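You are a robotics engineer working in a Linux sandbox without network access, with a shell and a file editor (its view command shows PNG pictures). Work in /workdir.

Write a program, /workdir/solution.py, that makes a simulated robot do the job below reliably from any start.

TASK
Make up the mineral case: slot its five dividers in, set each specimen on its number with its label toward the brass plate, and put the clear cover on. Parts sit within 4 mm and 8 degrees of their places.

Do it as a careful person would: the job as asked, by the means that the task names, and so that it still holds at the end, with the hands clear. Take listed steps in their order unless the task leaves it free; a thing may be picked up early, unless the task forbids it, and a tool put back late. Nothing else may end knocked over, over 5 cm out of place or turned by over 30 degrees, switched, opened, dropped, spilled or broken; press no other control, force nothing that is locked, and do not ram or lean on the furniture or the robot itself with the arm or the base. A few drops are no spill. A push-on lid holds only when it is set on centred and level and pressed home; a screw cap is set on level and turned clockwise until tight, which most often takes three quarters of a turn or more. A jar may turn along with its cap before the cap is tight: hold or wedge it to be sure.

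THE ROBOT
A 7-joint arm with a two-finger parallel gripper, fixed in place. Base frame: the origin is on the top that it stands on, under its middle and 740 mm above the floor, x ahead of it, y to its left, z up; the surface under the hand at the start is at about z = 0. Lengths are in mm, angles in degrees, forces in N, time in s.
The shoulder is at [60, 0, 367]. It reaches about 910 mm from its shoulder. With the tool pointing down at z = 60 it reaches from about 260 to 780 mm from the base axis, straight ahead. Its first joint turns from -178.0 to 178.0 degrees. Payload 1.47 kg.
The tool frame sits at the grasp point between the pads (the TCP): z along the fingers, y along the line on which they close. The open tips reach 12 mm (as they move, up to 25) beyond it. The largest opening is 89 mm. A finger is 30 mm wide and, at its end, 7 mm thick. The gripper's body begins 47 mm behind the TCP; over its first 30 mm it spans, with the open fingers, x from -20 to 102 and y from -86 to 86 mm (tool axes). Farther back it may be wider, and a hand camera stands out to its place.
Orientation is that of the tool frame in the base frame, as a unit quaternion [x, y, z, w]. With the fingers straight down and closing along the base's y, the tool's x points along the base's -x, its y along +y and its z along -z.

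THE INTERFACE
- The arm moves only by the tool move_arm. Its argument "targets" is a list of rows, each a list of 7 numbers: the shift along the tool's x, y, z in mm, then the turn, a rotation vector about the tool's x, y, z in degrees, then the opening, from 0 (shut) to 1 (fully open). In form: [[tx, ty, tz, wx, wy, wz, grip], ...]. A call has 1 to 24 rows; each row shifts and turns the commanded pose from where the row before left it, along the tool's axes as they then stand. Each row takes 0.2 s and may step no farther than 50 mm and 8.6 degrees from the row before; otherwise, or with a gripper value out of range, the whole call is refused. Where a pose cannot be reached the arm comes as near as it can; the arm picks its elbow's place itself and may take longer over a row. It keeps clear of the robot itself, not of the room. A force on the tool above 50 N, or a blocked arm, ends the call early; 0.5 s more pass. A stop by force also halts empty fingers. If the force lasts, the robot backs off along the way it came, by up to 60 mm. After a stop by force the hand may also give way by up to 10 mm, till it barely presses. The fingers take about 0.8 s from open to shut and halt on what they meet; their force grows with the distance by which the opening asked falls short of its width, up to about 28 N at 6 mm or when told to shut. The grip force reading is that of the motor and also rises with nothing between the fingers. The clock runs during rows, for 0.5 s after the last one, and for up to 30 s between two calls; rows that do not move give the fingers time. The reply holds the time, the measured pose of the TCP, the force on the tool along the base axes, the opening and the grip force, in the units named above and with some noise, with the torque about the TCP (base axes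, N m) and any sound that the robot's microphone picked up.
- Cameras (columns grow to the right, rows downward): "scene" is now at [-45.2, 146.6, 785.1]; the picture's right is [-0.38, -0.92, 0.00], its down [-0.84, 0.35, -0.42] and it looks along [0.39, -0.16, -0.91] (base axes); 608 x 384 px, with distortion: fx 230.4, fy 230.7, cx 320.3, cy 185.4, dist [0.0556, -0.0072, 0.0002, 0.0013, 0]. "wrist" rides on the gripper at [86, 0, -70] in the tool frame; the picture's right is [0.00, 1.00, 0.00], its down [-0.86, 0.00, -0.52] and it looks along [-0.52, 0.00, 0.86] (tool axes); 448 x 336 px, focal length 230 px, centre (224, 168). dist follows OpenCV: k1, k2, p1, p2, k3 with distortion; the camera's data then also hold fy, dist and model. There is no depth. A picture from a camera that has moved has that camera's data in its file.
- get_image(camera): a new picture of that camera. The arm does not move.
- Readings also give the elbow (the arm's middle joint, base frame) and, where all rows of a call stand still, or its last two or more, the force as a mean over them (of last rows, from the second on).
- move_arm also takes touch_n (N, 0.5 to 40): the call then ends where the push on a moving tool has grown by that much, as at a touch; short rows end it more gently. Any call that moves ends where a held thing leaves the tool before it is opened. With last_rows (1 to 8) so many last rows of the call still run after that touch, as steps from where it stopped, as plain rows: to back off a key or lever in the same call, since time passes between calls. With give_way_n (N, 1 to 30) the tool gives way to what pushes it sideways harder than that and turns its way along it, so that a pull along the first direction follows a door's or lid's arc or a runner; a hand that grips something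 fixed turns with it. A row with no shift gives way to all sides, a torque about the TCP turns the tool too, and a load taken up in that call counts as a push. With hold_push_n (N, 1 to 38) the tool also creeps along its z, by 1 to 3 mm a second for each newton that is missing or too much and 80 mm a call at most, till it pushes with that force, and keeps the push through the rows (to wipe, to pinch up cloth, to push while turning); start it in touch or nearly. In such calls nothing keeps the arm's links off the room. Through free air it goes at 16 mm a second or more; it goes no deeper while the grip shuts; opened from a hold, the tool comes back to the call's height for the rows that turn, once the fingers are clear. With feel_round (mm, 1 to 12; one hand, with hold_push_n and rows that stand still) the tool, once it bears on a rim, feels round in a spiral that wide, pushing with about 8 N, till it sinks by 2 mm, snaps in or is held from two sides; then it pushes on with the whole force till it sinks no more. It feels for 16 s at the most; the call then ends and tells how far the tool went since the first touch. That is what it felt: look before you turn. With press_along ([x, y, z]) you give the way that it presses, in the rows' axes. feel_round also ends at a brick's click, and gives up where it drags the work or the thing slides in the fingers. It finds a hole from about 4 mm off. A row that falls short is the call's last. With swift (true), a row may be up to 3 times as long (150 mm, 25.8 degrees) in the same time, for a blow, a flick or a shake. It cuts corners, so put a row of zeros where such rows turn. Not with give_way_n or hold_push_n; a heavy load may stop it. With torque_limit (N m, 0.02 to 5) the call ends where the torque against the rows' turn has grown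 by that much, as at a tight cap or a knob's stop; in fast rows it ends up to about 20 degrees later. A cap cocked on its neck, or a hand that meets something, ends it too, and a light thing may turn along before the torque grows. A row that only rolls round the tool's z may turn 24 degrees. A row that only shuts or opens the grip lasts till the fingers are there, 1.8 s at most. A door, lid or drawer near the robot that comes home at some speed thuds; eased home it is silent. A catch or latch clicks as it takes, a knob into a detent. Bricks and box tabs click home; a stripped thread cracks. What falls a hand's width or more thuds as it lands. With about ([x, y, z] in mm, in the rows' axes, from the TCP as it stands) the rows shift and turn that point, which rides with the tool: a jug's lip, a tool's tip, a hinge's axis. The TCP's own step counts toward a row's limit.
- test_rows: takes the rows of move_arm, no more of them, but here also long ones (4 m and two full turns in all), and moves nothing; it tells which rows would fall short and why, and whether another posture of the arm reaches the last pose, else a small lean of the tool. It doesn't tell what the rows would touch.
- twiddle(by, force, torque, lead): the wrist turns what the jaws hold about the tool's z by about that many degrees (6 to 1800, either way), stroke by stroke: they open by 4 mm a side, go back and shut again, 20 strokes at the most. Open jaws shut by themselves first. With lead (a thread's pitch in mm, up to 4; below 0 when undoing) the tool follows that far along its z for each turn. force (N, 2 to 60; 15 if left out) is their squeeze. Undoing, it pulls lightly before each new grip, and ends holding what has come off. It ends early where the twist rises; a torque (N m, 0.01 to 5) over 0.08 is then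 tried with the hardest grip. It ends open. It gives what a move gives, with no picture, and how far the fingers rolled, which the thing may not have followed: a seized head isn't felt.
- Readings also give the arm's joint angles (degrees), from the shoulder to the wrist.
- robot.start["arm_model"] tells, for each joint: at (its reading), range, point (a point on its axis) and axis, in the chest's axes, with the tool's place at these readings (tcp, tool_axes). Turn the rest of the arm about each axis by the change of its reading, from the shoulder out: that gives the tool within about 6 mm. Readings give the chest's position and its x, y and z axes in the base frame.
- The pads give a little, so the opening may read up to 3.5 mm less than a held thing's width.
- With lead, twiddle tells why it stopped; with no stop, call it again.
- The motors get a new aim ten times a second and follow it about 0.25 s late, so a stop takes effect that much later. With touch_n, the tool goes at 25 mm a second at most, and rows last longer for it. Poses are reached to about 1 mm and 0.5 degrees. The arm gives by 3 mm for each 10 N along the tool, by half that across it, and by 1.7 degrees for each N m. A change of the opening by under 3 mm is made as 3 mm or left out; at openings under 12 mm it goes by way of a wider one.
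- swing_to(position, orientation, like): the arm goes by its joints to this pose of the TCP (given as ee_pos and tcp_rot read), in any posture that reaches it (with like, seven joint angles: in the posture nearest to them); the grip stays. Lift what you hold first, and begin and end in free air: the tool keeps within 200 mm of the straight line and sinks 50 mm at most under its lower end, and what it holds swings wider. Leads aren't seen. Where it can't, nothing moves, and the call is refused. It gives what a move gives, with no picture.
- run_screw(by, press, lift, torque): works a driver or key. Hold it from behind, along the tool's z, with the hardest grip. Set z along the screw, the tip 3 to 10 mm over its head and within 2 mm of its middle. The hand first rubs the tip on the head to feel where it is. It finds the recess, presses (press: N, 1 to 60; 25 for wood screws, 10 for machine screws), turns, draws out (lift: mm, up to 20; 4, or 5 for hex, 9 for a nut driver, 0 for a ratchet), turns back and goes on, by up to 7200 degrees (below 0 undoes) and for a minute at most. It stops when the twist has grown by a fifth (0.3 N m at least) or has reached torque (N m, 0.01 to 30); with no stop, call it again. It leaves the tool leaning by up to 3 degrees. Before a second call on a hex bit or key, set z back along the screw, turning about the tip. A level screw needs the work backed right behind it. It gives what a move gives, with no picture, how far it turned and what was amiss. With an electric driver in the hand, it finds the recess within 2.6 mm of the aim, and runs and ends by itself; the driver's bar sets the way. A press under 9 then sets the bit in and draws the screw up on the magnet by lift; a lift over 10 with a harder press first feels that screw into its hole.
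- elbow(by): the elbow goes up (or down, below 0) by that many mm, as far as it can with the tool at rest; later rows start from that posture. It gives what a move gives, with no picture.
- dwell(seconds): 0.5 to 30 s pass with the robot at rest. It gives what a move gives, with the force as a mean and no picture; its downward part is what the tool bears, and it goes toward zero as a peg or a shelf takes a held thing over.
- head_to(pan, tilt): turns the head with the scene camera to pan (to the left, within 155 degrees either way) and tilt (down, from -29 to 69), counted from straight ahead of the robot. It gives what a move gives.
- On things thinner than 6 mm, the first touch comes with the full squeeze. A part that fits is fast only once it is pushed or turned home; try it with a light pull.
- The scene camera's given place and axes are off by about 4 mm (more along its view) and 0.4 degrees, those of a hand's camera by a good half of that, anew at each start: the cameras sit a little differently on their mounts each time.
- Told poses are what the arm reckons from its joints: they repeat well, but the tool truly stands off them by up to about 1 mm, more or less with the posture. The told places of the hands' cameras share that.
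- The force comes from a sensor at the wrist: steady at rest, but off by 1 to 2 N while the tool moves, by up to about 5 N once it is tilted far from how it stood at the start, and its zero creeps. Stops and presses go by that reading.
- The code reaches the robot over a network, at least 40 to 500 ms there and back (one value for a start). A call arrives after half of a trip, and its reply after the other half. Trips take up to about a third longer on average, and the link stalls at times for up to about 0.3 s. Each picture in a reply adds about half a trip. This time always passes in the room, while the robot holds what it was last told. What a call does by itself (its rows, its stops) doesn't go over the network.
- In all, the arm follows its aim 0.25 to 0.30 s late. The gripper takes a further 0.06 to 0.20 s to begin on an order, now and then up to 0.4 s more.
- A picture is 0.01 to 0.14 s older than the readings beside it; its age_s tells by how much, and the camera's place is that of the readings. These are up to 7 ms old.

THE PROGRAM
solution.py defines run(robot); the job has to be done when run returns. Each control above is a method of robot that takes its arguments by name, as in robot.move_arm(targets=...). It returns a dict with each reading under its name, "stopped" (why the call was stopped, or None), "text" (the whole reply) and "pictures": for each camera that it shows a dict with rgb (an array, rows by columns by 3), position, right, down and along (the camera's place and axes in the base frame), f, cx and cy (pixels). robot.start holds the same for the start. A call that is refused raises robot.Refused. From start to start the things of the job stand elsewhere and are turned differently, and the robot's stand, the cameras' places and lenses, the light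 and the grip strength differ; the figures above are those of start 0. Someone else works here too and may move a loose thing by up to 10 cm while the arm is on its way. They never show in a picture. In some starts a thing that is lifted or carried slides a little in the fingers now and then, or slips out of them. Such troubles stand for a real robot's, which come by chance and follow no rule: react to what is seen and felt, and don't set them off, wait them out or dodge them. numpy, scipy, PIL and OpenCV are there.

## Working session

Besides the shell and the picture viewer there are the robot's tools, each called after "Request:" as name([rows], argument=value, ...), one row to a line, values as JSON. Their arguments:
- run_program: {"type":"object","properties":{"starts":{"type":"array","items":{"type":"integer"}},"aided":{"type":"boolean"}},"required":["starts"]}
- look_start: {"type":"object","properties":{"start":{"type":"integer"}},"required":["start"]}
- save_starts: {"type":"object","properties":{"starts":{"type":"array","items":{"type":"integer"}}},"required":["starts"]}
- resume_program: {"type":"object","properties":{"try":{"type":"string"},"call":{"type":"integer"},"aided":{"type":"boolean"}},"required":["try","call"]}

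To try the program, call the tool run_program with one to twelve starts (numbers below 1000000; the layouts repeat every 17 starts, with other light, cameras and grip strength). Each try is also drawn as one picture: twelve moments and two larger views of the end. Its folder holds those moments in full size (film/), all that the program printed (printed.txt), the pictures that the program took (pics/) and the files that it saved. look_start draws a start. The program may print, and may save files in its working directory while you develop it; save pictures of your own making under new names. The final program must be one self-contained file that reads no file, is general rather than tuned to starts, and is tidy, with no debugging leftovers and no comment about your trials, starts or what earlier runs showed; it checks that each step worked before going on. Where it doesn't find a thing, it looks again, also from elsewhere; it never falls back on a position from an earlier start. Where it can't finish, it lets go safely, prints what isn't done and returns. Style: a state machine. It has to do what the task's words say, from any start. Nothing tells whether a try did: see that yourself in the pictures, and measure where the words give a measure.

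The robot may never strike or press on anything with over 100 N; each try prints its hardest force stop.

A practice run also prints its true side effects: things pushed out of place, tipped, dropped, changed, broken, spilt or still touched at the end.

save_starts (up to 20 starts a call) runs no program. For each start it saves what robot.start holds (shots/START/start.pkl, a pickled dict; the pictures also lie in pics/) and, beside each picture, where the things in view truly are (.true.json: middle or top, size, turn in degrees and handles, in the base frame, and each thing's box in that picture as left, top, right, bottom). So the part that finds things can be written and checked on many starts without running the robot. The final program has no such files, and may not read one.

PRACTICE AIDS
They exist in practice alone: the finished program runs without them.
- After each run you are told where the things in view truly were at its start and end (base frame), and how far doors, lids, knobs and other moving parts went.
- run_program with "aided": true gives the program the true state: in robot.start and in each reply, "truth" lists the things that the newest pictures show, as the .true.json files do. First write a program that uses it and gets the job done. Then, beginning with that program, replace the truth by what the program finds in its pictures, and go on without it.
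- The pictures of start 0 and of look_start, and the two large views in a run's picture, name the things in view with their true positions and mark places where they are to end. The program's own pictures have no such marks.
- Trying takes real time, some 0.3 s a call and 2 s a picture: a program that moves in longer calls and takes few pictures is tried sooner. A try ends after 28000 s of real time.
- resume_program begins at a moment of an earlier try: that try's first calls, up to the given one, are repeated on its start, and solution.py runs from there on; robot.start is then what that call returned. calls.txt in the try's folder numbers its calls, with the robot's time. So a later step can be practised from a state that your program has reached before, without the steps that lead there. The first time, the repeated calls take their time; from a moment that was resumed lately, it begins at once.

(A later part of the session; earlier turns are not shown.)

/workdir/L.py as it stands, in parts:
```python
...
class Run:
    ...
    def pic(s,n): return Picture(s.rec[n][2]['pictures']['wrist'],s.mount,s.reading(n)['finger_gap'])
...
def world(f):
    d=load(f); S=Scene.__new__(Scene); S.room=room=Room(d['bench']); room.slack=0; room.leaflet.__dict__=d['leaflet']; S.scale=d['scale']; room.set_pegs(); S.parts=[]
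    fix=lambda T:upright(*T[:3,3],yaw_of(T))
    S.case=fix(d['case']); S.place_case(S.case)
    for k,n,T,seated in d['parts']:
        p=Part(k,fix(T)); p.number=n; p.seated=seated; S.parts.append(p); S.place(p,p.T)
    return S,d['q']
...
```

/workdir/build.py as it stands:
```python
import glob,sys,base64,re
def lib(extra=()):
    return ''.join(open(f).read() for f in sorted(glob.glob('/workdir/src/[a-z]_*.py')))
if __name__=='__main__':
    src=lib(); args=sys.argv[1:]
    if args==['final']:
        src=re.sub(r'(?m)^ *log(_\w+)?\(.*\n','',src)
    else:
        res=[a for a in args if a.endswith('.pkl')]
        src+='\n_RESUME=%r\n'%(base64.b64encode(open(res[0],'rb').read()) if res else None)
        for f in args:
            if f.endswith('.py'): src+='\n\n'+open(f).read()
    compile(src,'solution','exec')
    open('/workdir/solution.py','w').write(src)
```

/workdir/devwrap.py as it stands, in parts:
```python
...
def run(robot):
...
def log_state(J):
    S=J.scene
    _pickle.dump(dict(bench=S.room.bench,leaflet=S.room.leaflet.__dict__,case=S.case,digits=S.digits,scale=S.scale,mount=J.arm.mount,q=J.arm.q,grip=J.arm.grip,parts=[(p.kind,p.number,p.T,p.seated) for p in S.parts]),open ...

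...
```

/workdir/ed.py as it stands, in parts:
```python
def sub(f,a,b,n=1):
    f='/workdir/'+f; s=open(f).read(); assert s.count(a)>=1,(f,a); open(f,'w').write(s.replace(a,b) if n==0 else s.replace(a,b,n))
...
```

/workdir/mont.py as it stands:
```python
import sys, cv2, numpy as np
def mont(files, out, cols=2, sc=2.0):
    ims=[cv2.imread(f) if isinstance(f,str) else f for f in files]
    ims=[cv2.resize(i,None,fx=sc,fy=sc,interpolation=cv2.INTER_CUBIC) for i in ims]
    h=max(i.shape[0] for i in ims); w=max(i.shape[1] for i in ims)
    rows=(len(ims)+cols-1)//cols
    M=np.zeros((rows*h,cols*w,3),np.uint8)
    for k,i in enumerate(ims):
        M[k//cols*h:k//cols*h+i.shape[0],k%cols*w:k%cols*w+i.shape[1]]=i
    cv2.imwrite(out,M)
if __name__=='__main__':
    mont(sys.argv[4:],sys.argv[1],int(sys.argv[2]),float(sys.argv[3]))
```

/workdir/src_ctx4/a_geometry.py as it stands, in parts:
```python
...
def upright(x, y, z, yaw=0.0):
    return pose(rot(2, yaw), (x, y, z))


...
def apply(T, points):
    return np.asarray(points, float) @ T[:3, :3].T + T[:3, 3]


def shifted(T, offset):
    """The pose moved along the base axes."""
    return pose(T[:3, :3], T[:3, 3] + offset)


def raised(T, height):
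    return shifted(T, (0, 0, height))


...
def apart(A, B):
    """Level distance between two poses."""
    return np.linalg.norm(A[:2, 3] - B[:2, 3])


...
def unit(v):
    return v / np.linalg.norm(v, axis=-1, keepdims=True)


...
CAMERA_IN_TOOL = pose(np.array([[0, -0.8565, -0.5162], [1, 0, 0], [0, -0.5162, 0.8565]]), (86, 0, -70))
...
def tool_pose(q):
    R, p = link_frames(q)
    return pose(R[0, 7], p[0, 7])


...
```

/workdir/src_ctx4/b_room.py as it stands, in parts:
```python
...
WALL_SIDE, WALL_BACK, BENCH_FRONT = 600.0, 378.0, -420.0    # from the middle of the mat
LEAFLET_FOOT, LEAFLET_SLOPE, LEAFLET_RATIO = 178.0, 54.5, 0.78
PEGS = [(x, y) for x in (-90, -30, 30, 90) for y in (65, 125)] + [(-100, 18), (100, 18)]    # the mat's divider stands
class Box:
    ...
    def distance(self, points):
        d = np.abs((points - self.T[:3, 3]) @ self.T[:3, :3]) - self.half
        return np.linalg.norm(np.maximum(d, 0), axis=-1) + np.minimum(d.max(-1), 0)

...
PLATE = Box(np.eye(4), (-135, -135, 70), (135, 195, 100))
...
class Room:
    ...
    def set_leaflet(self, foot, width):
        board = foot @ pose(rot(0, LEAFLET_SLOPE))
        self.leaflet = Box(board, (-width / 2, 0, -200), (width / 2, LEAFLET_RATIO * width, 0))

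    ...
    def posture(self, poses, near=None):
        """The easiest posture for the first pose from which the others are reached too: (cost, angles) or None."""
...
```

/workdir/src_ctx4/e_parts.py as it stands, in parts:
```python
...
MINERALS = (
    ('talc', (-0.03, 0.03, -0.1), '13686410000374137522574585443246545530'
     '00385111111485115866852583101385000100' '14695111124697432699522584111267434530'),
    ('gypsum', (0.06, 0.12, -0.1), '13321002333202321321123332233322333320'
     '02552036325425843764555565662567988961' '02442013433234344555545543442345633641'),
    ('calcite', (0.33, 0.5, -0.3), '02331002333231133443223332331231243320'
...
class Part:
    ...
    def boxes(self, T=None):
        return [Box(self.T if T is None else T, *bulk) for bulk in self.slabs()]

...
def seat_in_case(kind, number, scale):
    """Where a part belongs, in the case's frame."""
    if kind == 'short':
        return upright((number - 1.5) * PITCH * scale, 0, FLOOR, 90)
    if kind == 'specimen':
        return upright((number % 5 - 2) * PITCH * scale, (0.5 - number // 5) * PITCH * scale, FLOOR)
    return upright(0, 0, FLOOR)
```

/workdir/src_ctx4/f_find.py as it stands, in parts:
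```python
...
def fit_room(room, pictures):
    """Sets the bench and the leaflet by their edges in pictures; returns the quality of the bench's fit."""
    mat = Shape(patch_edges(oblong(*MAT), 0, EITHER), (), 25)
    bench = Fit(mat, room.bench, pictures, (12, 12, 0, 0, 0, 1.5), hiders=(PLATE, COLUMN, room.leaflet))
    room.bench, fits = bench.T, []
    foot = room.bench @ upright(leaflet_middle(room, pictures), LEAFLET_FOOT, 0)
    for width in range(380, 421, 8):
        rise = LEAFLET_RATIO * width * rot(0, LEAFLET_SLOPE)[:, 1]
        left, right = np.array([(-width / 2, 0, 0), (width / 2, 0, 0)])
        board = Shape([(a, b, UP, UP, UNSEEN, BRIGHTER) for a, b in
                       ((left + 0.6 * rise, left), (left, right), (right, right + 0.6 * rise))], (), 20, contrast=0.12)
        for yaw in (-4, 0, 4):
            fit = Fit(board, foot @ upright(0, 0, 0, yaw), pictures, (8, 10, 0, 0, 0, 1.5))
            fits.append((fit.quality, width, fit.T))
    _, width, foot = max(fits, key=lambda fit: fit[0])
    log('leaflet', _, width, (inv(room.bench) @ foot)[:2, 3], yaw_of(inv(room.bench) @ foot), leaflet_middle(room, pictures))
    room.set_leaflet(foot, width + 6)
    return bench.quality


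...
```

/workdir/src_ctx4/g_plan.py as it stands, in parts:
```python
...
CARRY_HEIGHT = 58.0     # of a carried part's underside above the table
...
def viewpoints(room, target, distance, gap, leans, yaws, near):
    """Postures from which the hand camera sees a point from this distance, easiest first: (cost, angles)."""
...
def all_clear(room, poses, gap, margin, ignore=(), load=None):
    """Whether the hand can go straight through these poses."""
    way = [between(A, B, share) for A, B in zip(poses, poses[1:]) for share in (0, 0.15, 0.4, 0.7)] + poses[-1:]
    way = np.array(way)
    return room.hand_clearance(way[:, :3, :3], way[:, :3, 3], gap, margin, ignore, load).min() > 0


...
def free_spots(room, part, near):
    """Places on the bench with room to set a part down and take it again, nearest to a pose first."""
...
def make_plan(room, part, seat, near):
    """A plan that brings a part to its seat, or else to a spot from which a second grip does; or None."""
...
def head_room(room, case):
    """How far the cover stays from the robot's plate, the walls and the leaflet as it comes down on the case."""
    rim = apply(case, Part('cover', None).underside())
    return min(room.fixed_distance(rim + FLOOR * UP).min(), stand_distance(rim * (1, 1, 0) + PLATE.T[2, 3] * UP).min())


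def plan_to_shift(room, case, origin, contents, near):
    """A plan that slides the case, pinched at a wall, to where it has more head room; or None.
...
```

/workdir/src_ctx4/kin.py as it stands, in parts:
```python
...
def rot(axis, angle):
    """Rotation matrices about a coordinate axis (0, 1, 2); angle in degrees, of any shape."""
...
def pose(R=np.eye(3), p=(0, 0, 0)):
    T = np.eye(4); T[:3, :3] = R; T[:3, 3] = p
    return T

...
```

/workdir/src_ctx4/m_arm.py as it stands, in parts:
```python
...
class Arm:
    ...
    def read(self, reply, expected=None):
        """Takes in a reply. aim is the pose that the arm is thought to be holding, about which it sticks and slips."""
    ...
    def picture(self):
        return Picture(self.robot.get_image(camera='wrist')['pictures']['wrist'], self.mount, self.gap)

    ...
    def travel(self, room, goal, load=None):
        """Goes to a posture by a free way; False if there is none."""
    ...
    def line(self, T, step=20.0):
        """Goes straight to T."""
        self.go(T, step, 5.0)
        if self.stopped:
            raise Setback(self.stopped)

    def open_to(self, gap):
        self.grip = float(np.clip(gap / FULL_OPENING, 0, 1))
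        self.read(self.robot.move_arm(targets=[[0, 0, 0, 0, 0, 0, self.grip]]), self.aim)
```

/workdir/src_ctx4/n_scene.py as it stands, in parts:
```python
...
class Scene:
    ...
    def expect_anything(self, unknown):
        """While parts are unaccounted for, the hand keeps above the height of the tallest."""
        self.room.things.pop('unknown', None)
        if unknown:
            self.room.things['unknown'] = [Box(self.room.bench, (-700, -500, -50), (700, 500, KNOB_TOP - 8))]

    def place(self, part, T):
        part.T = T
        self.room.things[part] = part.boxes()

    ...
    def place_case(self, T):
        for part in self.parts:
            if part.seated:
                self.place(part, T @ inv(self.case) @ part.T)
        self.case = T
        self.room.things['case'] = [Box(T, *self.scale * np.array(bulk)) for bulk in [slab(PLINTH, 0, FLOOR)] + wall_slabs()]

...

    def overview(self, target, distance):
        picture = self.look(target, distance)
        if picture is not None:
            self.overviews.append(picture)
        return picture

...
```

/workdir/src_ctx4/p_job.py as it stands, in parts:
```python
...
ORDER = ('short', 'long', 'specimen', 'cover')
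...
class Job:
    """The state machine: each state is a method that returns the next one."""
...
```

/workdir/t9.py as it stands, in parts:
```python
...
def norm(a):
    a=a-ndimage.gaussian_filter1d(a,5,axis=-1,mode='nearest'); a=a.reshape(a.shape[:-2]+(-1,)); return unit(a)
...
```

View /workdir/view/a.png

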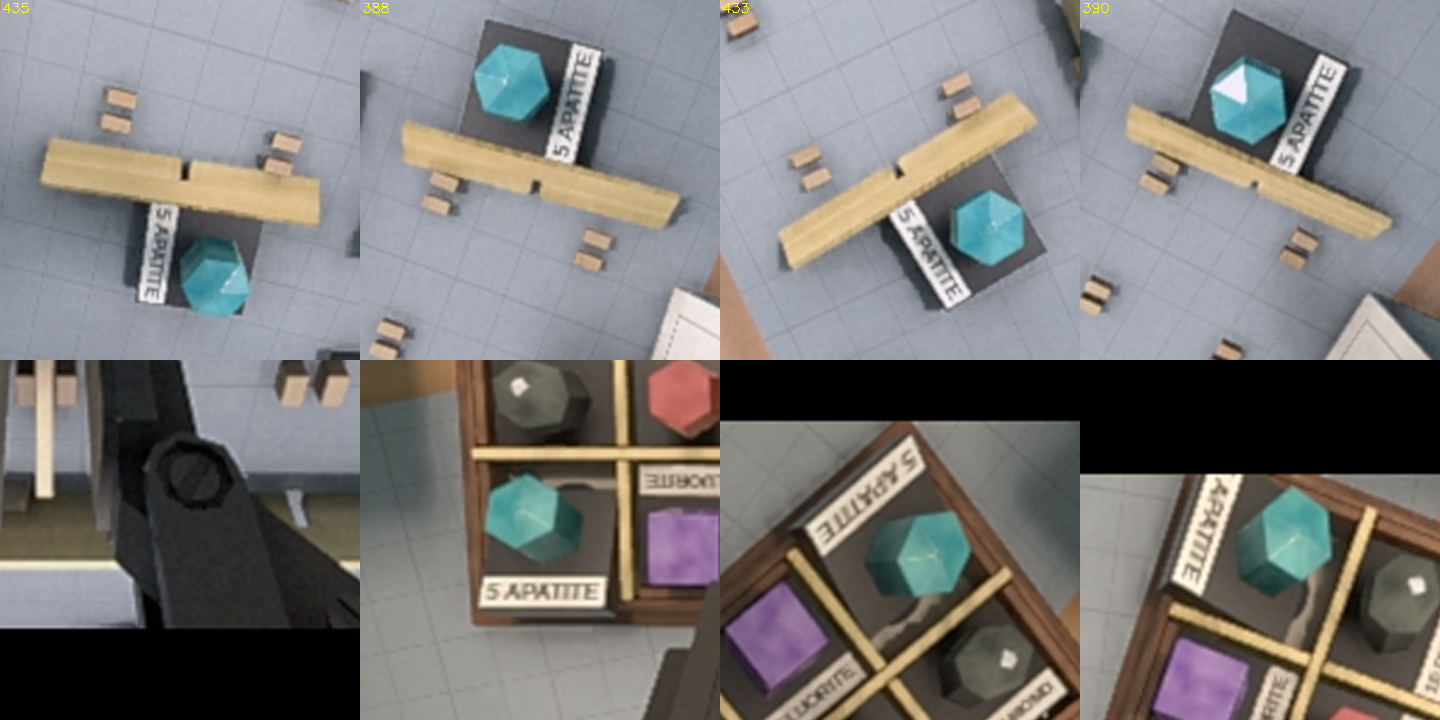

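```bash
cd /workdir && cat ed.py t10.py && python3 - <<'EOF'
from ed import *
sub('src/b_room.py',"LEAFLET_FOOT, LEAFLET_SLOPE, LEAFLET_RATIO = 178.0, 54.5, 0.78","LEAFLET_FOOT, LEAFLET_SLOPE, LEAFLET_RATIO = 178.0, 61.5, 0.74")
EOF
cat > t36.py <<'EOF'
from L import *
for d in sorted(glob.glob('runs/028_*'))+sorted(glob.glob('runs/027_*')):
    R=Run(d[5:]); S,q=world(sorted(glob.glob(R.d+'/state*'))[0]); room=S.room
    pics=[R.pic(n) for n in R.pics()[:3]]
    def log(*a): print(d[5:],*a)
    fit_room(room,pics)
EOF
python3 t36.py
```

```text
def sub(f,a,b,n=1):
    f='/workdir/'+f; s=open(f).read(); assert s.count(a)>=1,(f,a); open(f,'w').write(s.replace(a,b) if n==0 else s.replace(a,b,n))
def cut(f,a,b,new=''):
    f='/workdir/'+f; s=open(f).read(); i=s.index(a); j=s.index(b,i) if b else len(s); open(f,'w').write(s[:i]+new+s[j:])
from L import *
names=[m[0] for m in MINERALS]
def layout(s):
    T={}
    for k in (s,s+17):
        for t in truth(k): T.setdefault(t['name']+(str(np.round(np.array(t['centre'][:2])/15)) if 'short' in t['name'] else ''),t)
    for f in runs():
        if int(name(f))%17==s:
            for k,t in load(f)['known'].items():
                if 'short' not in k: T.setdefault(k,t)
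    st=load(f'shots/{s}/start.pkl'); B=find_bench([Picture(st['pictures']['scene']),Picture(st['pictures']['wrist'],gap=89)])[1]
    if s==8: B=B@inv(upright(16.2,31.8,0,6.1))
    return T,B,np.array(st['joint angles'])
for s in map(int,sys.argv[1:]):
    T,B,q=layout(s); c=T['mineral case']; z=c['foot_top_z'][0]; B[2,3]=z; room=Room(B); room.slack=0; room.set_pegs()
    if s in (2,7): room.set_leaflet(B@upright({2:80,7:39}[s],178,0),406)
    C=upright(*c['centre'][:2],z,c['yaw'])@pose(p=(0,6,0)); room.things['case']=[Box(C,*b) for b in [slab(PLINTH,0,FLOOR)]+wall_slabs()]
    parts=[]; ns=0
    for k,t in T.items():
        kind=next((x for x in ('short','long','specimen','cover') if x in k),None)
        if not kind: continue
        p=Part(kind,upright(*t['centre'][:2],z,t['yaw']))
        if kind=='specimen': p.number=names.index(k.split()[0])
        if kind=='short':
            if any(o.kind=='short' and apart(o.T,p.T)<10 for o in parts): continue
            p.number=ns; ns+=1
        parts.append(p); room.things[p]=p.boxes()
    parts.sort(key=lambda p:(['short','long','specimen','cover'].index(p.kind),PLATE.distance((C@seat_in_case(p.kind,p.number,1))[:3,3]+(0,0,80)))); out=[]; t0=time.time()
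    for p in parts:
        if head_room(room,C)<6 and (sp:=plan_to_shift(room,C,C,parts[:parts.index(p)],q)):
            out.append('SHIFT%s %s room %.0f'%((sp.goal-C)[:2,3].round(),sp.grip.name,head_room(room,sp.goal)))
            for o in parts[:parts.index(p)]: o.T=sp.goal@inv(C)@o.T; room.things[o]=o.boxes()
            C=sp.goal; room.things['case']=[Box(C,*b) for b in [slab(PLINTH,0,FLOOR)]+wall_slabs()]
        seat=C@seat_in_case(p.kind,p.number,1); pl=make_plan(room,p,seat,q); tag=p.kind[:2]+str(p.number)
        if pl is None: out.append(tag+':NONE%s'%p.T[:2,3].round()+('' if any(reach_to_take(room,p,p.T,g,q) for g in grips(p,True)) else 'notake')+str(seat[:2,3].round()))
        else: out.append('%s:%.0f/%d%s'%(tag,pl.cost,pl.grip.lean,'' if pl.final else 'S')+('B%d'%pl.grip.name[1] if pl.grip.width>40 else '')+('' if p.kind=='specimen' or not pl.grip.name[0][0] else '@%d'%pl.grip.name[0][0]))
        p.T=seat; room.things[p]=p.boxes()
    print(s,'%.0fs'%(time.time()-t0),' '.join(out),flush=True)
```

```bash
cd /workdir && cat > t36.py <<'EOF'
from L import *
import L
for d in sorted(glob.glob('runs/028_*'))+sorted(glob.glob('runs/027_*')):
    R=Run(d[5:]); S,q=world(sorted(glob.glob(R.d+'/state*'))[0]); room=S.room
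    pics=[R.pic(n) for n in R.pics()[:3]]
    L.log=lambda *a: print(d[5:],*a)
    fit_room(room,pics)
EOF
python3 t36.py; (python3 t10.py 0 1 2 3 4 5 6 7 8 > /tmp/a.txt & python3 t10.py 9 10 11 12 13 14 15 16 > /tmp/b.txt; wait; cat /tmp/a.txt /tmp/b.txt | cut -c1-250)
```

```text
028_start119 leaflet 0.7286596188693129 412 [-28.98 167.92] 1.167130629987261 -28
028_start120 leaflet 0.7681071998356386 412 [-15.57 175.  ] -0.8805567847042312 -28
028_start121 leaflet 0.6672989266027443 396 [ 94.69 179.83] 5.1288331050119655 76
028_start122 leaflet 0.6269877732331078 396 [ 14.86 185.64] 2.365070012936578 16
028_start123 leaflet 0.6650119253025294 404 [  5.37 168.6 ] -0.4216204136608142 8
028_start124 leaflet 0.7112820187219123 388 [  0.74 185.38] -0.056573857709328365 0
028_start125 leaflet 0.661030719410996 412 [ -0.4  181.23] 0.002323250289520076 -4
028_start126 leaflet 0.750423580478578 388 [ 31.08 176.11] -4.181640470263851 32
028_start131 leaflet 0.510033927513009 420 [ 15.92 164.25] 0.5695838900290882 16
028_start132 leaflet 0.7281534852075296 388 [ 47.93 166.6 ] -0.14065424834729975 48
028_start133 leaflet 0.7041069882650707 412 [ -9.95 172.88] -2.638173476417638 -8
028_start135 leaflet 0.6643713683576588 388 [ -5.   185.68] -1.0590369001061621 4
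027_start113 leaflet 0.6556205420005445 396 [-19.94 166.1 ] -0.16815824148032849 -16
027_start127 leaflet 0.6388202879876484 412 [ 30.62 181.08] -0.5006454080825412 32
027_start128 leaflet 0.6798155635761434 388 [ 20.81 185.14] -2.7182676149609066 28
027_start129 leaflet 0.7063536768491665 404 [-45.77 176.99] 2.806594730444306 -48
0 30s sh3:8/20 sh2:8/20 sh1:7/20@12 sh0:6/10@12 lo0:7/-20@-48 sp9:11/20 sp8:7/-30 sp7:8/-30 sp6:6/-20 sp5:6/20 sp4:6/-10 sp3:8/10 sp2:8/20 sp1:5/20 sp0:5/-20 co0:5/-20
1 8s sh0:4/10 sh1:2/0 sh2:1/0 sh3:1/0 lo0:2/0 sp5:4/-10 sp6:4/10 sp7:3/10 sp0:4/20 sp1:3/0 sp8:2/-10 sp2:2/0 sp3:3/-10 sp9:3/0 sp4:7/-30
2 5s sh3:1/0 sh2:1/0 sh1:1/0 sh0:1/0 lo0:1/0 sp9:3/10 sp8:10/20 sp4:3/20 sp3:1/0 sp7:2/10 sp2:4/-20 sp6:2/0 sp1:2/-10 sp5:5/-20 sp0:2/0
3 12s sh3:5/20 sh2:3/10 sh1:2/0 sh0:1/0 lo0:2/0@-48 sp9:8/-20 sp8:4/-20 sp7:4/10 sp6:2/-10 sp5:4/-20 sp4:3/-10 sp3:3/-10 sp2:12/-40 sp1:9/20 sp0:3/-10 co0:3/-10
4 13s sh3:5/20 sh2:3/10 sh1:2/0 sh0:1/0 lo0:2/0@-48 sp9:10/-20 sp4:4/10 sp8:5/-10 sp3:4/-10 sp7:4/0 sp2:3/-10 sp6:6/20 sp1:3/0 sp5:3/0 sp0:9/-20 co0:3/-10
5 9s sh0:4/0 sh1:2/0 sh2:1/0 sh3:1/0 lo0:1/0 sp5:4/-20 sp0:5/10 sp6:3/0 sp1:8/-30SB90 sp7:11/40S sp2:2/0 sp8:3/10 sp3:1/0 sp9:9/-30 sp4:2/0
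6 24s sh0:3/10 sh1:5/20 sh2:7/20 sh3:7/20 lo0:5/-10@-48 sp5:10/30S sp6:5/-20 sp7:7/20 sp8:9/-30 sp9:9/-20 sp0:4/-10 sp1:3/-10 sp2:6/10 sp3:4/-20 sp4:4/-10 co0:4/-20
7 13s sh3:6/-20 sh2:4/-10 sh1:2/0 sh0:1/0 lo0:2/0@-48 sp9:10/-20 sp4:4/-20 sp8:6/30 sp3:3/10 sp7:4/-10 sp2:6/-10SB270 sp6:2/10 sp1:1/0 sp5:9/-20 sp0:6/-20 co0:2/10
8 14s sh3:5/10 sh2:4/10 sh1:2/0 sh0:2/0 lo0:2/0@-48 sp9:8/-20 sp4:6/20S sp8:5/10 sp3:3/-10 sp7:4/-10 sp2:NONE[-177. -116.]notake[ 290. -161.] sp6:2/0 sp1:2/0 sp5:17/50S sp0:5/-10 co0:2/10
9 12s sh3:2/0 sh2:2/0 sh1:2/0 sh0:2/0 lo0:2/0 sp9:5/0 sp4:8/30 sp8:3/0 sp3:3/0 sp7:3/0 sp2:9/-20SB90 sp6:10/40SB180 sp1:3/-10 sp5:5/-20 sp0:6/-10
10 9s sh3:4/20 sh2:2/0 sh1:1/0 sh0:1/0 lo0:2/0 sp9:9/10 sp4:3/-10 sp8:3/10 sp3:2/-10 sp7:3/10 sp6:2/0 sp1:2/0 sp5:16/40S sp0:5/-10 co0:2/0
11 6s SHIFT[21.  0.] ((0, 51.099999999999994), 0, 0, 9.0) room 12 sh3:3/0 sh2:1/0 sh1:1/0 sh0:1/0 lo0:1/0 sp9:5/10 sp8:4/-10 sp4:3/-10 sp3:2/10 sp7:3/0 sp2:4/-10 sp6:1/0 sp1:2/10 sp5:1/0 sp0:4/-10
12 10s sh2:3/20 sh3:4/20 sh1:2/0 sh0:1/0 lo0:2/0@-48 sp7:5/10 sp8:4/10 sp9:13/30S sp6:2/10 sp2:4/0 sp3:3/10 sp4:3/-10 sp1:2/0 sp5:6/-20 sp0:2/0
13 13s sh0:6/-20 sh1:3/0 sh2:2/0 sh3:2/0 lo0:3/0 sp5:6/-20 sp6:5/-10 sp0:6/10 sp7:4/-10 sp1:4/10 sp2:4/0 sp8:NONE[456. 187.]notake[ 312. -208.] sp3:3/0 sp9:5/0 sp4:8/-30
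14 19s sh2:5/-10 sh3:4/10 sh1:6/-10 sh0:5/-20 lo0:6/-10@48 sp8:5/-20 sp7:8/-20 sp9:6/10 sp6:5/-20 sp3:4/-10 sp2:5/-10 sp5:5/-20 sp4:3/-10 sp1:6/-10 sp0:5/-10
15 10s sh3:2/0 sh2:2/0 sh1:3/0 sh0:2/0 lo0:2/0 sp4:4/-10 sp9:5/10 sp3:5/-10 sp8:2/0 sp2:3/0 sp7:3/0 sp1:4/0 sp6:7/30 sp0:5/20 sp5:7/-20
16 6s sh3:3/10 sh2:2/0 sh1:2/0 sh0:2/0 lo0:2/0 sp9:6/-10 sp8:3/10 sp7:4/10 sp4:3/-10 sp3:3/0 sp6:2/0 sp2:14/50SB90 sp1:3/0 sp5:4/-10 sp0:3/0
```

```bash
cd /workdir && cat t27.py && cat > t27.py <<'EOF'
from L import *
for d in sys.argv[1:]:
    R=Run(d); S,q=world(sorted(glob.glob(R.d+'/state*'))[0]); room=S.room; fit_room(room,[R.pic(n) for n in R.pics()[:3]]); C=S.case; parts=S.parts[:]
    for k,p in enumerate(p for p in parts if p.kind=='short'): p.number=k
    parts.sort(key=lambda p:(ORDER.index(p.kind),PLATE.distance((C@seat_in_case(p.kind,p.number,1))[:3,3]+(0,0,80)))); out=[]; t0=time.time()
    for p in parts:
        if head_room(room,C)<5 and (sp:=plan_to_shift(room,C,C,parts[:parts.index(p)],q)):
            out.append('SHIFT%s'%((sp.goal-C)[:2,3].round())); C=sp.goal; S.place_case(C)
        seat=C@seat_in_case(p.kind,p.number,1); pl=make_plan(room,p,seat,q); tag=p.kind[:2]+str(p.number)
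        if pl is None: out.append(tag+':NONE%s'%p.T[:2,3].round())
        elif pl.cost>8 or not pl.final: out.append('%s:%.0f/%d%s'%(tag,pl.cost,pl.grip.lean,'' if pl.final else 'S')+('B' if pl.grip.width>40 else ''))
        p.T=seat; p.seated=True; room.things[p]=p.boxes()
    print(d,int(d.split('start')[1])%17,'%.0fs'%(time.time()-t0),' '.join(out),flush=True)
EOF
(python3 t27.py 028_start{119,120,121,122,123,124,125,126,131} > /tmp/a.txt & python3 t27.py 028_start{132,133,135} 027_start{113,127,128,129} 025_start{115,117} > /tmp/b.txt; wait; cat /tmp/a.txt /tmp/b.txt | cut -c1-250)
```

```text
from L import *
def plans(f):
    S,q=world(f); room=S.room; out=[]
    er=lambda k,n: PLATE.distance((S.case@seat_in_case(k,n,1.))[:3,3])
    for k in ORDER:
        if k=='short':
            for i,p in enumerate(p for p in S.parts if p.kind==k): p.number=i
        W=sorted([p for p in S.parts if p.kind==k],key=lambda p:er(k,p.number))
        while W:
            for p in W:
                pl=make_plan(room,p,S.seat(p),q)
                if pl: break
                out.append('%s%d:none'%(k[:2],p.number))
            W.remove(p); S.place(p,S.seat(p))
            if pl and (pl.cost>7 or not pl.final): out.append('%s%d:%.0f/%d%s'%(k[:2],p.number,pl.cost,pl.grip.lean,'' if pl.final else 'S%d'%pl.grip.width))
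    return ' '.join(out)
for r in sys.argv[1:]: print(r,plans(sorted(glob.glob('runs/'+r+'*/state*'))[0]),flush=True)
028_start119 0 34s sp9:10/0S
028_start120 1 9s 
028_start121 2 7s sp8:9/20
028_start122 3 13s sp9:9/-20 sp2:11/40 sp1:10/20
028_start123 4 13s sp9:10/20 sp0:8/20
028_start124 5 9s sp1:9/-30SB sp7:10/40S sp9:10/-30
028_start125 6 25s sp5:9/30S sp8:9/-30 sp9:9/-20
028_start126 7 13s sp9:10/-20 sp2:6/-10SB sp5:9/-20
028_start131 12 11s sp9:12/30S
028_start132 13 12s sp4:9/-30
028_start133 14 19s 
028_start135 16 6s sp2:12/50SB
027_start113 11 7s SHIFT[27.  0.]
027_start127 8 15s sp9:8/-20 sp4:5/20S sp2:16/55SB sp5:18/50S
027_start128 9 9s sp4:8/30 sp2:6/-20SB
027_start129 10 11s sp9:9/10 sp2:14/45SB sp5:14/40S
025_start115 13 11s sp4:9/-30
025_start117 15 7s 
```

```bash
cd /workdir && python3 - <<'EOF'
from ed import *
sub('src/f_find.py',"room.set_leaflet(foot, width + 6)","room.set_leaflet(foot, width + 14)")
sub('src/n_scene.py',"""    def overview(self, target, distance):""",'''    def look_around(self, target, distance, count):
        """Pictures of a point from up to this many directions that lie well apart."""
        target, pictures = np.asarray(target), []
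        views = viewpoints(self.room, target, distance, self.arm.gap, (5, 25, 45, -15), range(0, 360, 30), self.arm.q)
        if len(views) < 2 * count:
            views += viewpoints(self.room, target, 1.3 * distance, self.arm.gap, (5, 25, 45, -15, 65, -35), range(0, 360, 30), self.arm.q)

        def merit(view):
            cost, q = view
            sight = unit((tool_pose(q) @ CAMERA_IN_TOOL)[:3, 3] - target)
            novelty = min([np.linalg.norm(sight - unit(picture.eye - target)) for picture in pictures] + [0.55])
            return 20 * novelty - cost / 2 - np.abs(q - self.arm.q).max() / 100

        while views and len(pictures) < count:
            views.sort(key=merit)
            if self.arm.travel(self.room, views.pop()[1], self.load):
                pictures.append(self.arm.picture())
        return pictures

    def overview(self, target, distance):''')
EOF
cat > dropper.py <<'EOF'
class Dropper(Job):
    def __init__(s,robot):
        Job.__init__(s,robot); s.rng=np.random.default_rng(int(abs(robot.start['pictures']['scene']['f'])*1000)); s.mode=_MODE; s.count={}
    def review(s): return s.choose
    def carry(s):
        part,arm,scene,room,rng=s.part,s.arm,s.scene,s.room,s.rng
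        k=s.count[part.kind]=s.count.get(part.kind,0)+1
        where={'A':dict(short=[None,'case','pegs','bench'],long=[rng.choice(['case','pegs','bench'])],specimen=['topple','topple','pegs','topple','end']),
               'B':dict(short=[None]*4,long=[None],specimen=[None]*5+['case','topple','case','case','topple'],cover=['case'])}[s.mode][part.kind]
        where=where[min(k,len(where))-1]
        if where is None or not s.plan.final:
            s.count[part.kind]-=not s.plan.final
            return Job.carry(s)
        if where=='end': return s.give_up
        for _ in range(60):
            if where=='case': spot=apply(scene.case,(rng.uniform(-120,120),rng.uniform(-50,50),0)) if part.kind!='cover' else apply(scene.case,(rng.uniform(-60,60),rng.uniform(-40,40),0))
            elif where=='pegs': spot=apply(room.bench,(rng.uniform(-100,100),rng.uniform(10,100),0))
            else:
                sp=free_spots(room,part,scene.case); spot=sp[rng.integers(min(6,len(sp)))]
            T=upright(*spot[:2],room.table+CARRY_HEIGHT+6,rng.uniform(0,360))@s.hold
            if where=='topple': T=raised(T,15)@pose(rot(1,rng.choice([-1,1])*rng.uniform(50,80)))@pose(rot(0,rng.uniform(-20,20)))
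            v=rot(2,rng.uniform(0,360))@(rng.uniform(0,25),0,0); A=shifted(T,-2.5*v); B=shifted(T,2.5*v)
            best=room.posture([A,B],arm.q)
            if best is None or best[0]>7 or not all_clear(room,[A,B],arm.gap,5,(),scene.load): continue
            if where=='topple':
                arm.line(raised(arm.T,40))
                if not arm.travel(room,best[1]): continue
            elif not arm.travel(room,best[1],scene.load): continue
            d=(arm.T[:3,:3].T@v).tolist(); g=min(1,(arm.gap+25)/89)
            arm.read(arm.robot.move_arm(targets=[d+[0,0,0,0]]*2+[d+[0,0,0,g]]*3)); break
        else:
            return Job.carry(s)
        s.hold=scene.load=None; arm.grip=g; arm.line(raised(arm.T,40)); arm.open_to(89); scene.expect_anything(True)
        log_state(s); n0=SPY.n; target=np.r_[arm.T[:2,3]+rng.normal(0,15,2),room.table+12]
        scene.look_around(target,260,4)
        key=MINERALS[part.number][0] if part.kind=='specimen' else part.kind
        c=[t for t in SPY.seen[:60] if key in t['name'] and not any(o is not part and o.kind==part.kind=='short' and np.linalg.norm(o.T[:2,3]-t['centre'][:2])<4 for o in scene.parts)]
        part.seated=True
        if c:
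            t=min(c,key=lambda t:np.linalg.norm(t['centre'][:2]-spot[:2])); n1=SPY.n
            scene.look_around(np.array(t['centre']),{'long':230,'cover':235}.get(part.kind,190),4)
            log('DROP',n0,n1,SPY.n,part.kind,scene.parts.index(part),where,target.round().tolist(),t['centre'],t['yaw'],t['tilt'])
            part.T=upright(*t['centre'][:2],t['foot_top_z'][0],t['yaw']); scene.place(part,part.T)
        else: log('DROP',n0,SPY.n,SPY.n,part.kind,scene.parts.index(part),where,target.round().tolist(),[0,0,0],0,0)
        scene.expect_anything(False)
        return s.choose
_case_shape=case_shape
def _run(robot): Dropper(robot).run()
EOF
(echo "_MODE='A'"; cat dropper.py) > /tmp/d.py; python3 build.py devwrap.py /tmp/d.py
```

```text
(no output)
```

Request:
run_program(starts=[137,138,141,145,151], aided=true)

```text
start 137: the program ran to its end; ended at 484 s after 351 calls; force stops 0; side effects: none; picture: runs/029_start137/film.png
truly, at the start (base frame, mm): mineral case middle [257.0, -208.0, 2.0], turned -89.0 degrees; short divider middle [420.0, -83.0, 2.0], turned -15.0 degrees; short divider middle [432.0, -183.0, 2.0], turned 1.0 degrees; short divider middle [424.0, -261.0, 2.0], turned -2.0 degrees; short divider middle [435.0, -303.0, 2.0], turned 1.0 degrees; long divider middle [355.0, -215.0, 2.0], turned -89.0 degrees; talc specimen middle [168.0, -421.0, 11.0], turned -14.0 degrees; gypsum specimen middle [371.0, 131.0, 11.0], turned 92.0 degrees; calcite specimen middle [173.0, -570.0, 10.0], turned -110.0 degrees; fluorite specimen middle [341.0, 322.0, 10.0], turned 69.0 degrees; apatite specimen middle [200.0, 17.0, 11.0], turned 176.0 degrees; feldspar specimen middle [393.0, -376.0, 11.0], turned 83.0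 degrees; quartz specimen middle [382.0, 25.0, 12.0], turned 62.0 degrees; topaz specimen middle [416.0, 238.0, 12.0], turned 140.0 degrees; corundum specimen middle [300.0, 1.0, 11.0], turned -78.0 degrees; diamond specimen middle [517.0, 71.0, 9.0], turned -5.0 degrees
truly, at the end (base frame, mm): mineral case middle [257.0, -208.0, 2.0], turned -89.0 degrees; short divider middle [261.0, -136.0, 8.0], turned -179.0 degrees; short divider middle [299.0, -176.0, 11.0], turned -35.0 degrees; short divider middle [397.0, -289.0, -2.0], turned 61.0 degrees; short divider middle [280.0, -427.0, 2.0], turned 179.0 degrees; long divider middle [416.0, -168.0, -2.0], turned -49.0 degrees; talc specimen middle [55.0, -364.0, 5.0], turned -33.0 degrees; gypsum specimen middle [372.0, 132.0, 11.0], turned 92.0 degrees; calcite specimen middle [173.0, -570.0, 10.0], turned -110.0 degrees; fluorite specimen middle [341.0, 322.0, 10.0], turned 69.0 degrees; apatite specimen middle [200.0, 17.0, 11.0], turned 176.0 degrees; feldspar specimen middle [77.0, -463.0, 9.0], turned 31.0 degrees; quartz specimen middle [245.0, 305.0, 12.0], turned 144.0 degrees; topaz specimen middle [374.0, -221.0, 12.0], turned -102.0 degrees; corundum specimen middle [300.0, 1.0, 11.0], turned -78.0 degrees; diamond specimen middle [517.0, 71.0, 9.0], turned -5.0 degrees
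Not done: specimens (6 not in place), cover (1 not in place)

start 138: the program ran to its end; ended at 621 s after 359 calls; force stops 0; side effects: none; picture: runs/029_start138/film.png
truly, at the start (base frame, mm): mineral case middle [211.0, 354.0, 8.0], turned -86.0 degrees; short divider middle [390.0, 343.0, 8.0], turned 1.0 degrees; short divider middle [400.0, 399.0, 8.0], turned 7.0 degrees; short divider middle [403.0, 290.0, 8.0], turned -1.0 degrees; short divider middle [410.0, 202.0, 8.0], turned -4.0 degrees; long divider middle [309.0, 343.0, 8.0], turned -91.0 degrees; talc specimen middle [374.0, 143.0, 17.0], turned -90.0 degrees; gypsum specimen middle [503.0, 551.0, 17.0], turned -13.0 degrees; calcite specimen middle [253.0, -93.0, 16.0], turned 178.0 degrees; fluorite specimen middle [251.0, 544.0, 16.0], turned -149.0 degrees; apatite specimen middle [85.0, 740.0, 17.0], turned -131.0 degrees; feldspar specimen middle [171.0, 118.0, 17.0], turned -77.0 degrees; quartz specimen middle [233.0, 638.0, 18.0], turned -7.0 degrees; topaz specimen middle [326.0, 666.0, 18.0], turned -56.0 degrees; corundum specimen middle [187.0, 783.0, 17.0], turned -84.0 degrees; diamond specimen middle [407.0, 484.0, 16.0], turned -170.0 degrees
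truly, at the end (base frame, mm): mineral case middle [211.0, 354.0, 8.0], turned -86.0 degrees; short divider middle [221.0, 283.0, 14.0], turned 4.0 degrees; short divider middle [234.0, 324.0, 14.0], turned 177.0 degrees; short divider middle [49.0, 313.0, 8.0], turned -62.0 degrees; long divider middle [398.0, 233.0, 0.0], turned 50.0 degrees; talc specimen middle [374.0, 143.0, 17.0], turned -90.0 degrees; calcite specimen middle [253.0, -93.0, 16.0], turned 178.0 degrees; apatite specimen middle [343.0, 286.0, 17.0], turned -7.0 degrees; feldspar specimen middle [171.0, 118.0, 17.0], turned -77.0 degrees; quartz specimen middle [233.0, 638.0, 18.0], turned -7.0 degrees; topaz specimen middle [325.0, 667.0, 18.0], turned -57.0 degrees; corundum specimen middle [-11.0, 545.0, 15.0], turned 143.0 degrees; diamond specimen middle [160.0, 604.0, 16.0], turned -98.0 degrees
Not done: specimens (6 not in place), cover (1 not in place)

start 141: the program ran to its end; ended at 649 s after 411 calls; force stops 0; side effects: none; picture: runs/029_start141/film.png
truly, at the start (base frame, mm): mineral case middle [321.0, -166.0, 8.0], turned -45.0 degrees; short divider middle [433.0, 33.0, 8.0], turned 31.0 degrees; short divider middle [464.0, -17.0, 8.0], turned 31.0 degrees; short divider middle [495.0, -69.0, 8.0], turned 31.0 degrees; short divider middle [527.0, -119.0, 8.0], turned 31.0 degrees; long divider middle [413.0, -84.0, 8.0], turned -59.0 degrees; talc specimen middle [496.0, -501.0, 17.0], turned 147.0 degrees; gypsum specimen middle [214.0, 24.0, 17.0], turned 83.0 degrees; calcite specimen middle [575.0, -191.0, 16.0], turned -18.0 degrees; fluorite specimen middle [381.0, 259.0, 16.0], turned 44.0 degrees; apatite specimen middle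 [400.0, 65.0, 17.0], turned 128.0 degrees; feldspar specimen middle [377.0, -502.0, 17.0], turned 96.0 degrees; quartz specimen middle [363.0, 156.0, 18.0], turned -60.0 degrees; topaz specimen middle [157.0, -40.0, 18.0], turned -154.0 degrees; corundum specimen middle [297.0, 56.0, 17.0], turned -136.0 degrees; diamond specimen middle [183.0, 108.0, 16.0], turned 80.0 degrees
truly, at the end (base frame, mm): mineral case middle [321.0, -166.0, 8.0], turned -45.0 degrees; short divider middle [225.0, -319.0, 1.0], turned -111.0 degrees; short divider middle [275.0, -112.0, 14.0], turned 45.0 degrees; short divider middle [316.0, -124.0, 16.0], turned 92.0 degrees; short divider middle [493.0, -59.0, 1.0], turned 80.0 degrees; talc specimen middle [441.0, -381.0, 12.0], turned 69.0 degrees; calcite specimen middle [575.0, -191.0, 16.0], turned -18.0 degrees; feldspar specimen middle [321.0, -425.0, 17.0], turned 19.0 degrees; topaz specimen middle [298.0, -330.0, 18.0], turned 180.0 degrees; corundum specimen middle [297.0, 56.0, 17.0], turned -136.0 degrees; case cover middle [738.0, -277.0, 32.0], turned -129.0 degrees
Not done: specimens (6 not in place), cover (1 not in place)

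start 145: the program ran to its end; ended at 1549 s after 756 calls; force stops 0; side effects: none; picture: runs/029_start145/film.png
truly, at the start (base frame, mm): mineral case middle [369.0, -215.0, 6.0], turned 167.0 degrees; short divider middle [460.0, -452.0, 5.0], turned -116.0 degrees; short divider middle [411.0, -426.0, 5.0], turned -83.0 degrees; short divider middle [341.0, -443.0, 5.0], turned -107.0 degrees; short divider middle [295.0, -413.0, 5.0], turned -105.0 degrees; long divider middle [362.0, -346.0, 5.0], turned 172.0 degrees; talc specimen middle [169.0, -189.0, 15.0], turned -151.0 degrees; gypsum specimen middle [643.0, -457.0, 15.0], turned -70.0 degrees; calcite specimen middle [-1.0, -179.0, 13.0], turned -6.0 degrees; fluorite specimen middle [705.0, -181.0, 13.0], turned -6.0 degrees; apatite specimen middle [770.0, -321.0, 15.0], turned 175.0 degrees; feldspar specimen middle [82.0, -222.0, 15.0], turned -115.0 degrees; quartz specimen middle [617.0, -574.0, 16.0], turned -78.0 degrees; topaz specimen middle [610.0, -267.0, 15.0], turned 177.0 degrees; corundum specimen middle [573.0, -177.0, 14.0], turned -84.0 degrees; diamond specimen middle [609.0, -378.0, 13.0], turned -162.0 degrees
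truly, at the end (base frame, mm): mineral case middle [392.0, -190.0, 6.0], turned 167.0 degrees; short divider middle [468.0, -456.0, -2.0], turned -114.0 degrees; short divider middle [369.0, -203.0, 4.0], turned 175.0 degrees; short divider middle [448.0, -443.0, 0.0], turned 173.0 degrees; short divider middle [320.0, -180.0, 11.0], turned -103.0 degrees; long divider middle [362.0, -346.0, 5.0], turned 172.0 degrees; talc specimen middle [169.0, -189.0, 15.0], turned -151.0 degrees; gypsum specimen middle [643.0, -457.0, 15.0], turned -70.0 degrees; calcite specimen middle [-1.0, -179.0, 13.0], turned -6.0 degrees; feldspar specimen middle [82.0, -222.0, 15.0], turned -115.0 degrees; quartz specimen middle [617.0, -574.0, 16.0], turned -78.0 degrees; topaz specimen middle [610.0, -267.0, 15.0], turned 177.0 degrees; corundum specimen middle [573.0, -177.0, 14.0], turned -84.0 degrees; diamond specimen middle [609.0, -378.0, 13.0], turned -162.0 degrees; case cover middle [33.0, -365.0, 29.0], turned 161.0 degrees; mineral leaflet middle [301.0, -617.0, 120.0], turned 171.0 degrees
Not done: short dividers (1 not in place), long divider (1 not in place), specimens (10 not in place), cover (1 not in place)

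start 151: the program ran to its end; ended at 487 s after 360 calls; force stops 0; side effects: none; picture: runs/029_start151/film.png
truly, at the start (base frame, mm): mineral case middle [377.0, 165.0, 2.0], turned 161.0 degrees; short divider middle [559.0, -29.0, 2.0], turned -31.0 degrees; short divider middle [593.0, 32.0, 2.0], turned -18.0 degrees; short divider middle [507.0, -76.0, 2.0], turned -60.0 degrees; short divider middle [412.0, -173.0, 2.0], turned -56.0 degrees; long divider middle [442.0, -23.0, 2.0], turned -130.0 degrees; gypsum specimen middle [655.0, 262.0, 11.0], turned -37.0 degrees; calcite specimen middle [307.0, -157.0, 10.0], turned 124.0 degrees; fluorite specimen middle [292.0, -6.0, 10.0], turned -40.0 degrees; apatite specimen middle [621.0, 189.0, 11.0], turned 83.0 degrees; feldspar specimen middle [223.0, -67.0, 11.0], turned 5.0 degrees; quartz specimen middle [765.0, 335.0, 12.0], turned -33.0 degrees; topaz specimen middle [547.0, 268.0, 12.0], turned -163.0 degrees; corundum specimen middle [646.0, 69.0, 11.0], turned 142.0 degrees; diamond specimen middle [749.0, 185.0, 10.0], turned -89.0 degrees; case cover middle [319.0, -318.0, 26.0], turned 140.0 degrees
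truly, at the end (base frame, mm): mineral case middle [377.0, 165.0, 2.0], turned 162.0 degrees; short divider middle [460.0, 99.0, 10.0], turned 64.0 degrees; short divider middle [307.0, 181.0, 8.0], turned 72.0 degrees; short divider middle [514.0, -1.0, -6.0], turned -136.0 degrees; short divider middle [251.0, -490.0, -6.0], turned -173.0 degrees; long divider middle [419.0, 407.0, -6.0], turned 151.0 degrees; talc specimen middle [31.0, -234.0, 11.0], turned 129.0 degrees; gypsum specimen middle [655.0, 262.0, 11.0], turned -37.0 degrees; calcite specimen middle [372.0, -215.0, 10.0], turned 124.0 degrees; fluorite specimen middle [514.0, 20.0, 12.0], turned 28.0 degrees; apatite specimen middle [392.0, 28.0, 9.0], turned 61.0 degrees; feldspar specimen middle [223.0, -67.0, 11.0], turned 5.0 degrees; quartz specimen middle [765.0, 335.0, 12.0], turned -33.0 degrees; topaz specimen middle [547.0, 268.0, 12.0], turned -163.0 degrees; corundum specimen middle [420.0, -275.0, 11.0], turned -90.0 degrees; diamond specimen middle [312.0, 323.0, 10.0], turned -80.0 degrees
Not done: specimens (6 not in place), cover (1 not in place)
```

```bash
cd /workdir; grep -h "DROP\|SETBACK" runs/029_*/log.txt | cut -c1-160; (echo "_MODE='B'"; cat dropper.py) > /tmp/d.py; python3 build.py devwrap.py /tmp/d.py
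```

```text
[108] DROP 92 100 108 short 14 case [264.0, -139.0, 5.0] [299.0, -176.0, 11.0] -35.00 82
[138] DROP 122 130 138 short 13 pegs [393.0, -234.0, 5.0] [394.0, -290.0, 7.0] 35.00 71
[168] DROP 152 160 168 short 12 bench [335.0, -395.0, 5.0] [280.0, -427.0, 2.0] 179.00 0
[199] DROP 182 190 199 long 0 pegs [434.0, -266.0, 5.0] [416.0, -168.0, -2.0] -49.00 116
[230] DROP 214 222 230 specimen 1 topple [210.0, -503.0, 5.0] [77.0, -463.0, 9.0] 31.00 113
[264] DROP 247 256 264 specimen 6 topple [359.0, 189.0, 5.0] [245.0, 305.0, 12.0] 144.00 0
[295] DROP 279 287 295 specimen 9 pegs [295.0, -253.0, 5.0] [374.0, -221.0, 12.0] -102.00 0
[298] SETBACK it is gone [ 182.6 -416.5   88.9]
[336] DROP 320 328 336 specimen 15 topple [31.0, -341.0, 5.0] [55.0, -364.0, 5.0] -33.00 127
[125] DROP 109 117 125 short 12 case [181.0, 310.0, 11.0] [234.0, 324.0, 14.0] 177.00 91
[155] DROP 139 147 155 short 14 pegs [421.0, 465.0, 11.0] [403.0, 429.0, 0.0] 137.00 90
[185] DROP 169 177 185 short 11 bench [34.0, 410.0, 11.0] [49.0, 313.0, 8.0] -62.00 0
[217] DROP 199 207 217 long 0 pegs [355.0, 255.0, 11.0] [398.0, 233.0, 0.0] 50.00 90
[249] DROP 233 241 249 specimen 5 topple [170.0, 565.0, 11.0] [160.0, 604.0, 16.0] -98.00 0
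[281] DROP 265 273 281 specimen 4 topple [45.0, 541.0, 11.0] [-11.0, 545.0, 15.0] 143.00 116
[313] DROP 297 305 313 specimen 15 pegs [363.0, 289.0, 11.0] [343.0, 286.0, 17.0] -7.00 0
[345] DROP 328 337 345 specimen 1 topple [336.0, 531.0, 11.0] [417.0, 473.0, 16.0] 84.00 114
[106] DROP 90 98 106 short 13 case [347.0, -121.0, 12.0] [315.0, -124.0, 16.0] 92.00 81
[136] DROP 120 128 136 short 12 pegs [499.0, -84.0, 12.0] [493.0, -59.0, 1.0] 80.00 90
[166] DROP 150 158 166 short 15 bench [223.0, -351.0, 12.0] [225.0, -319.0, 1.0] -111.00 90
[200] DROP 181 189 200 long 0 bench [321.0, 328.0, 12.0] [327.0, 426.0, 8.0] -89.00 0
[211] SETBACK stopped in row 5: the held thing left the tool; the commanded pose is now the measured one [ 372.5 -499.    85.6]
[252] DROP 235 244 252 specimen 15 topple [392.0, -367.0, 12.0] [321.0, -425.0, 17.0] 19.00 0
[283] DROP 267 275 283 specimen 9 topple [384.0, -410.0, 12.0] [441.0, -381.0, 12.0] 69.00 127
[314] DROP 298 306 314 specimen 6 pegs [390.0, 25.0, 12.0] [398.0, -9.0, 22.0] -174.00 10
[369] DROP 349 357 369 specimen 3 topple [219.0, 334.0, 12.0] [104.0, 395.0, 12.0] 122.00 127
[391] SETBACK it does not stand where it was put [ 307.6 -334.4  101.7]
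[104] DROP 88 96 104 short 14 case [310.0, -248.0, 9.0] [346.0, -227.0, 4.0] 175.00 90
[134] DROP 118 126 134 short 13 pegs [493.0, -409.0, 9.0] [448.0, -443.0, 0.0] 173.00 91
[137] SETBACK it is gone [ 448.5 -474.9   83.3]
[349] SETBACK the fingers met something [ 387.8 -150.3   32.5]
[499] SETBACK the fingers met something [ 387.6 -149.9   32.5]
[618] SETBACK it is gone [ 273.3 -262.9   83.7]
[714] SETBACK it is gone [ 296.3 -247.4   84.9]
[114] DROP 98 106 114 short 14 case [508.0, 75.0, 5.0] [460.0, 99.0, 10.0] 64.00 91
[144] DROP 128 136 144 short 13 pegs [468.0, 8.0, 5.0] [513.0, -1.0, -6.0] -135.00 90
[176] DROP 158 167 176 short 12 bench [252.0, -492.0, 5.0] [251.0, -490.0, -6.0] -173.00 90
[206] DROP 190 198 206 long 0 bench [441.0, 494.0, 5.0] [419.0, 407.0, -6.0] 151.00 90
[237] DROP 221 229 237 specimen 6 topple [402.0, 21.0, 5.0] [392.0, 28.0, 9.0] 61.00 116
[270] DROP 254 262 270 specimen 10 topple [389.0, 307.0, 5.0] [312.0, 323.0, 10.0] -80.00 0
[300] DROP 284 292 300 specimen 1 pegs [502.0, 46.0, 5.0] [514.0, 20.0, 12.0] 28.00 6
[335] DROP 318 327 335 specimen 5 topple [405.0, -185.0, 5.0] [420.0, -275.0, 11.0] -90.00 0
[341] SETBACK it is not between the fingers [ 303.5 -158.1   32.4]
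```

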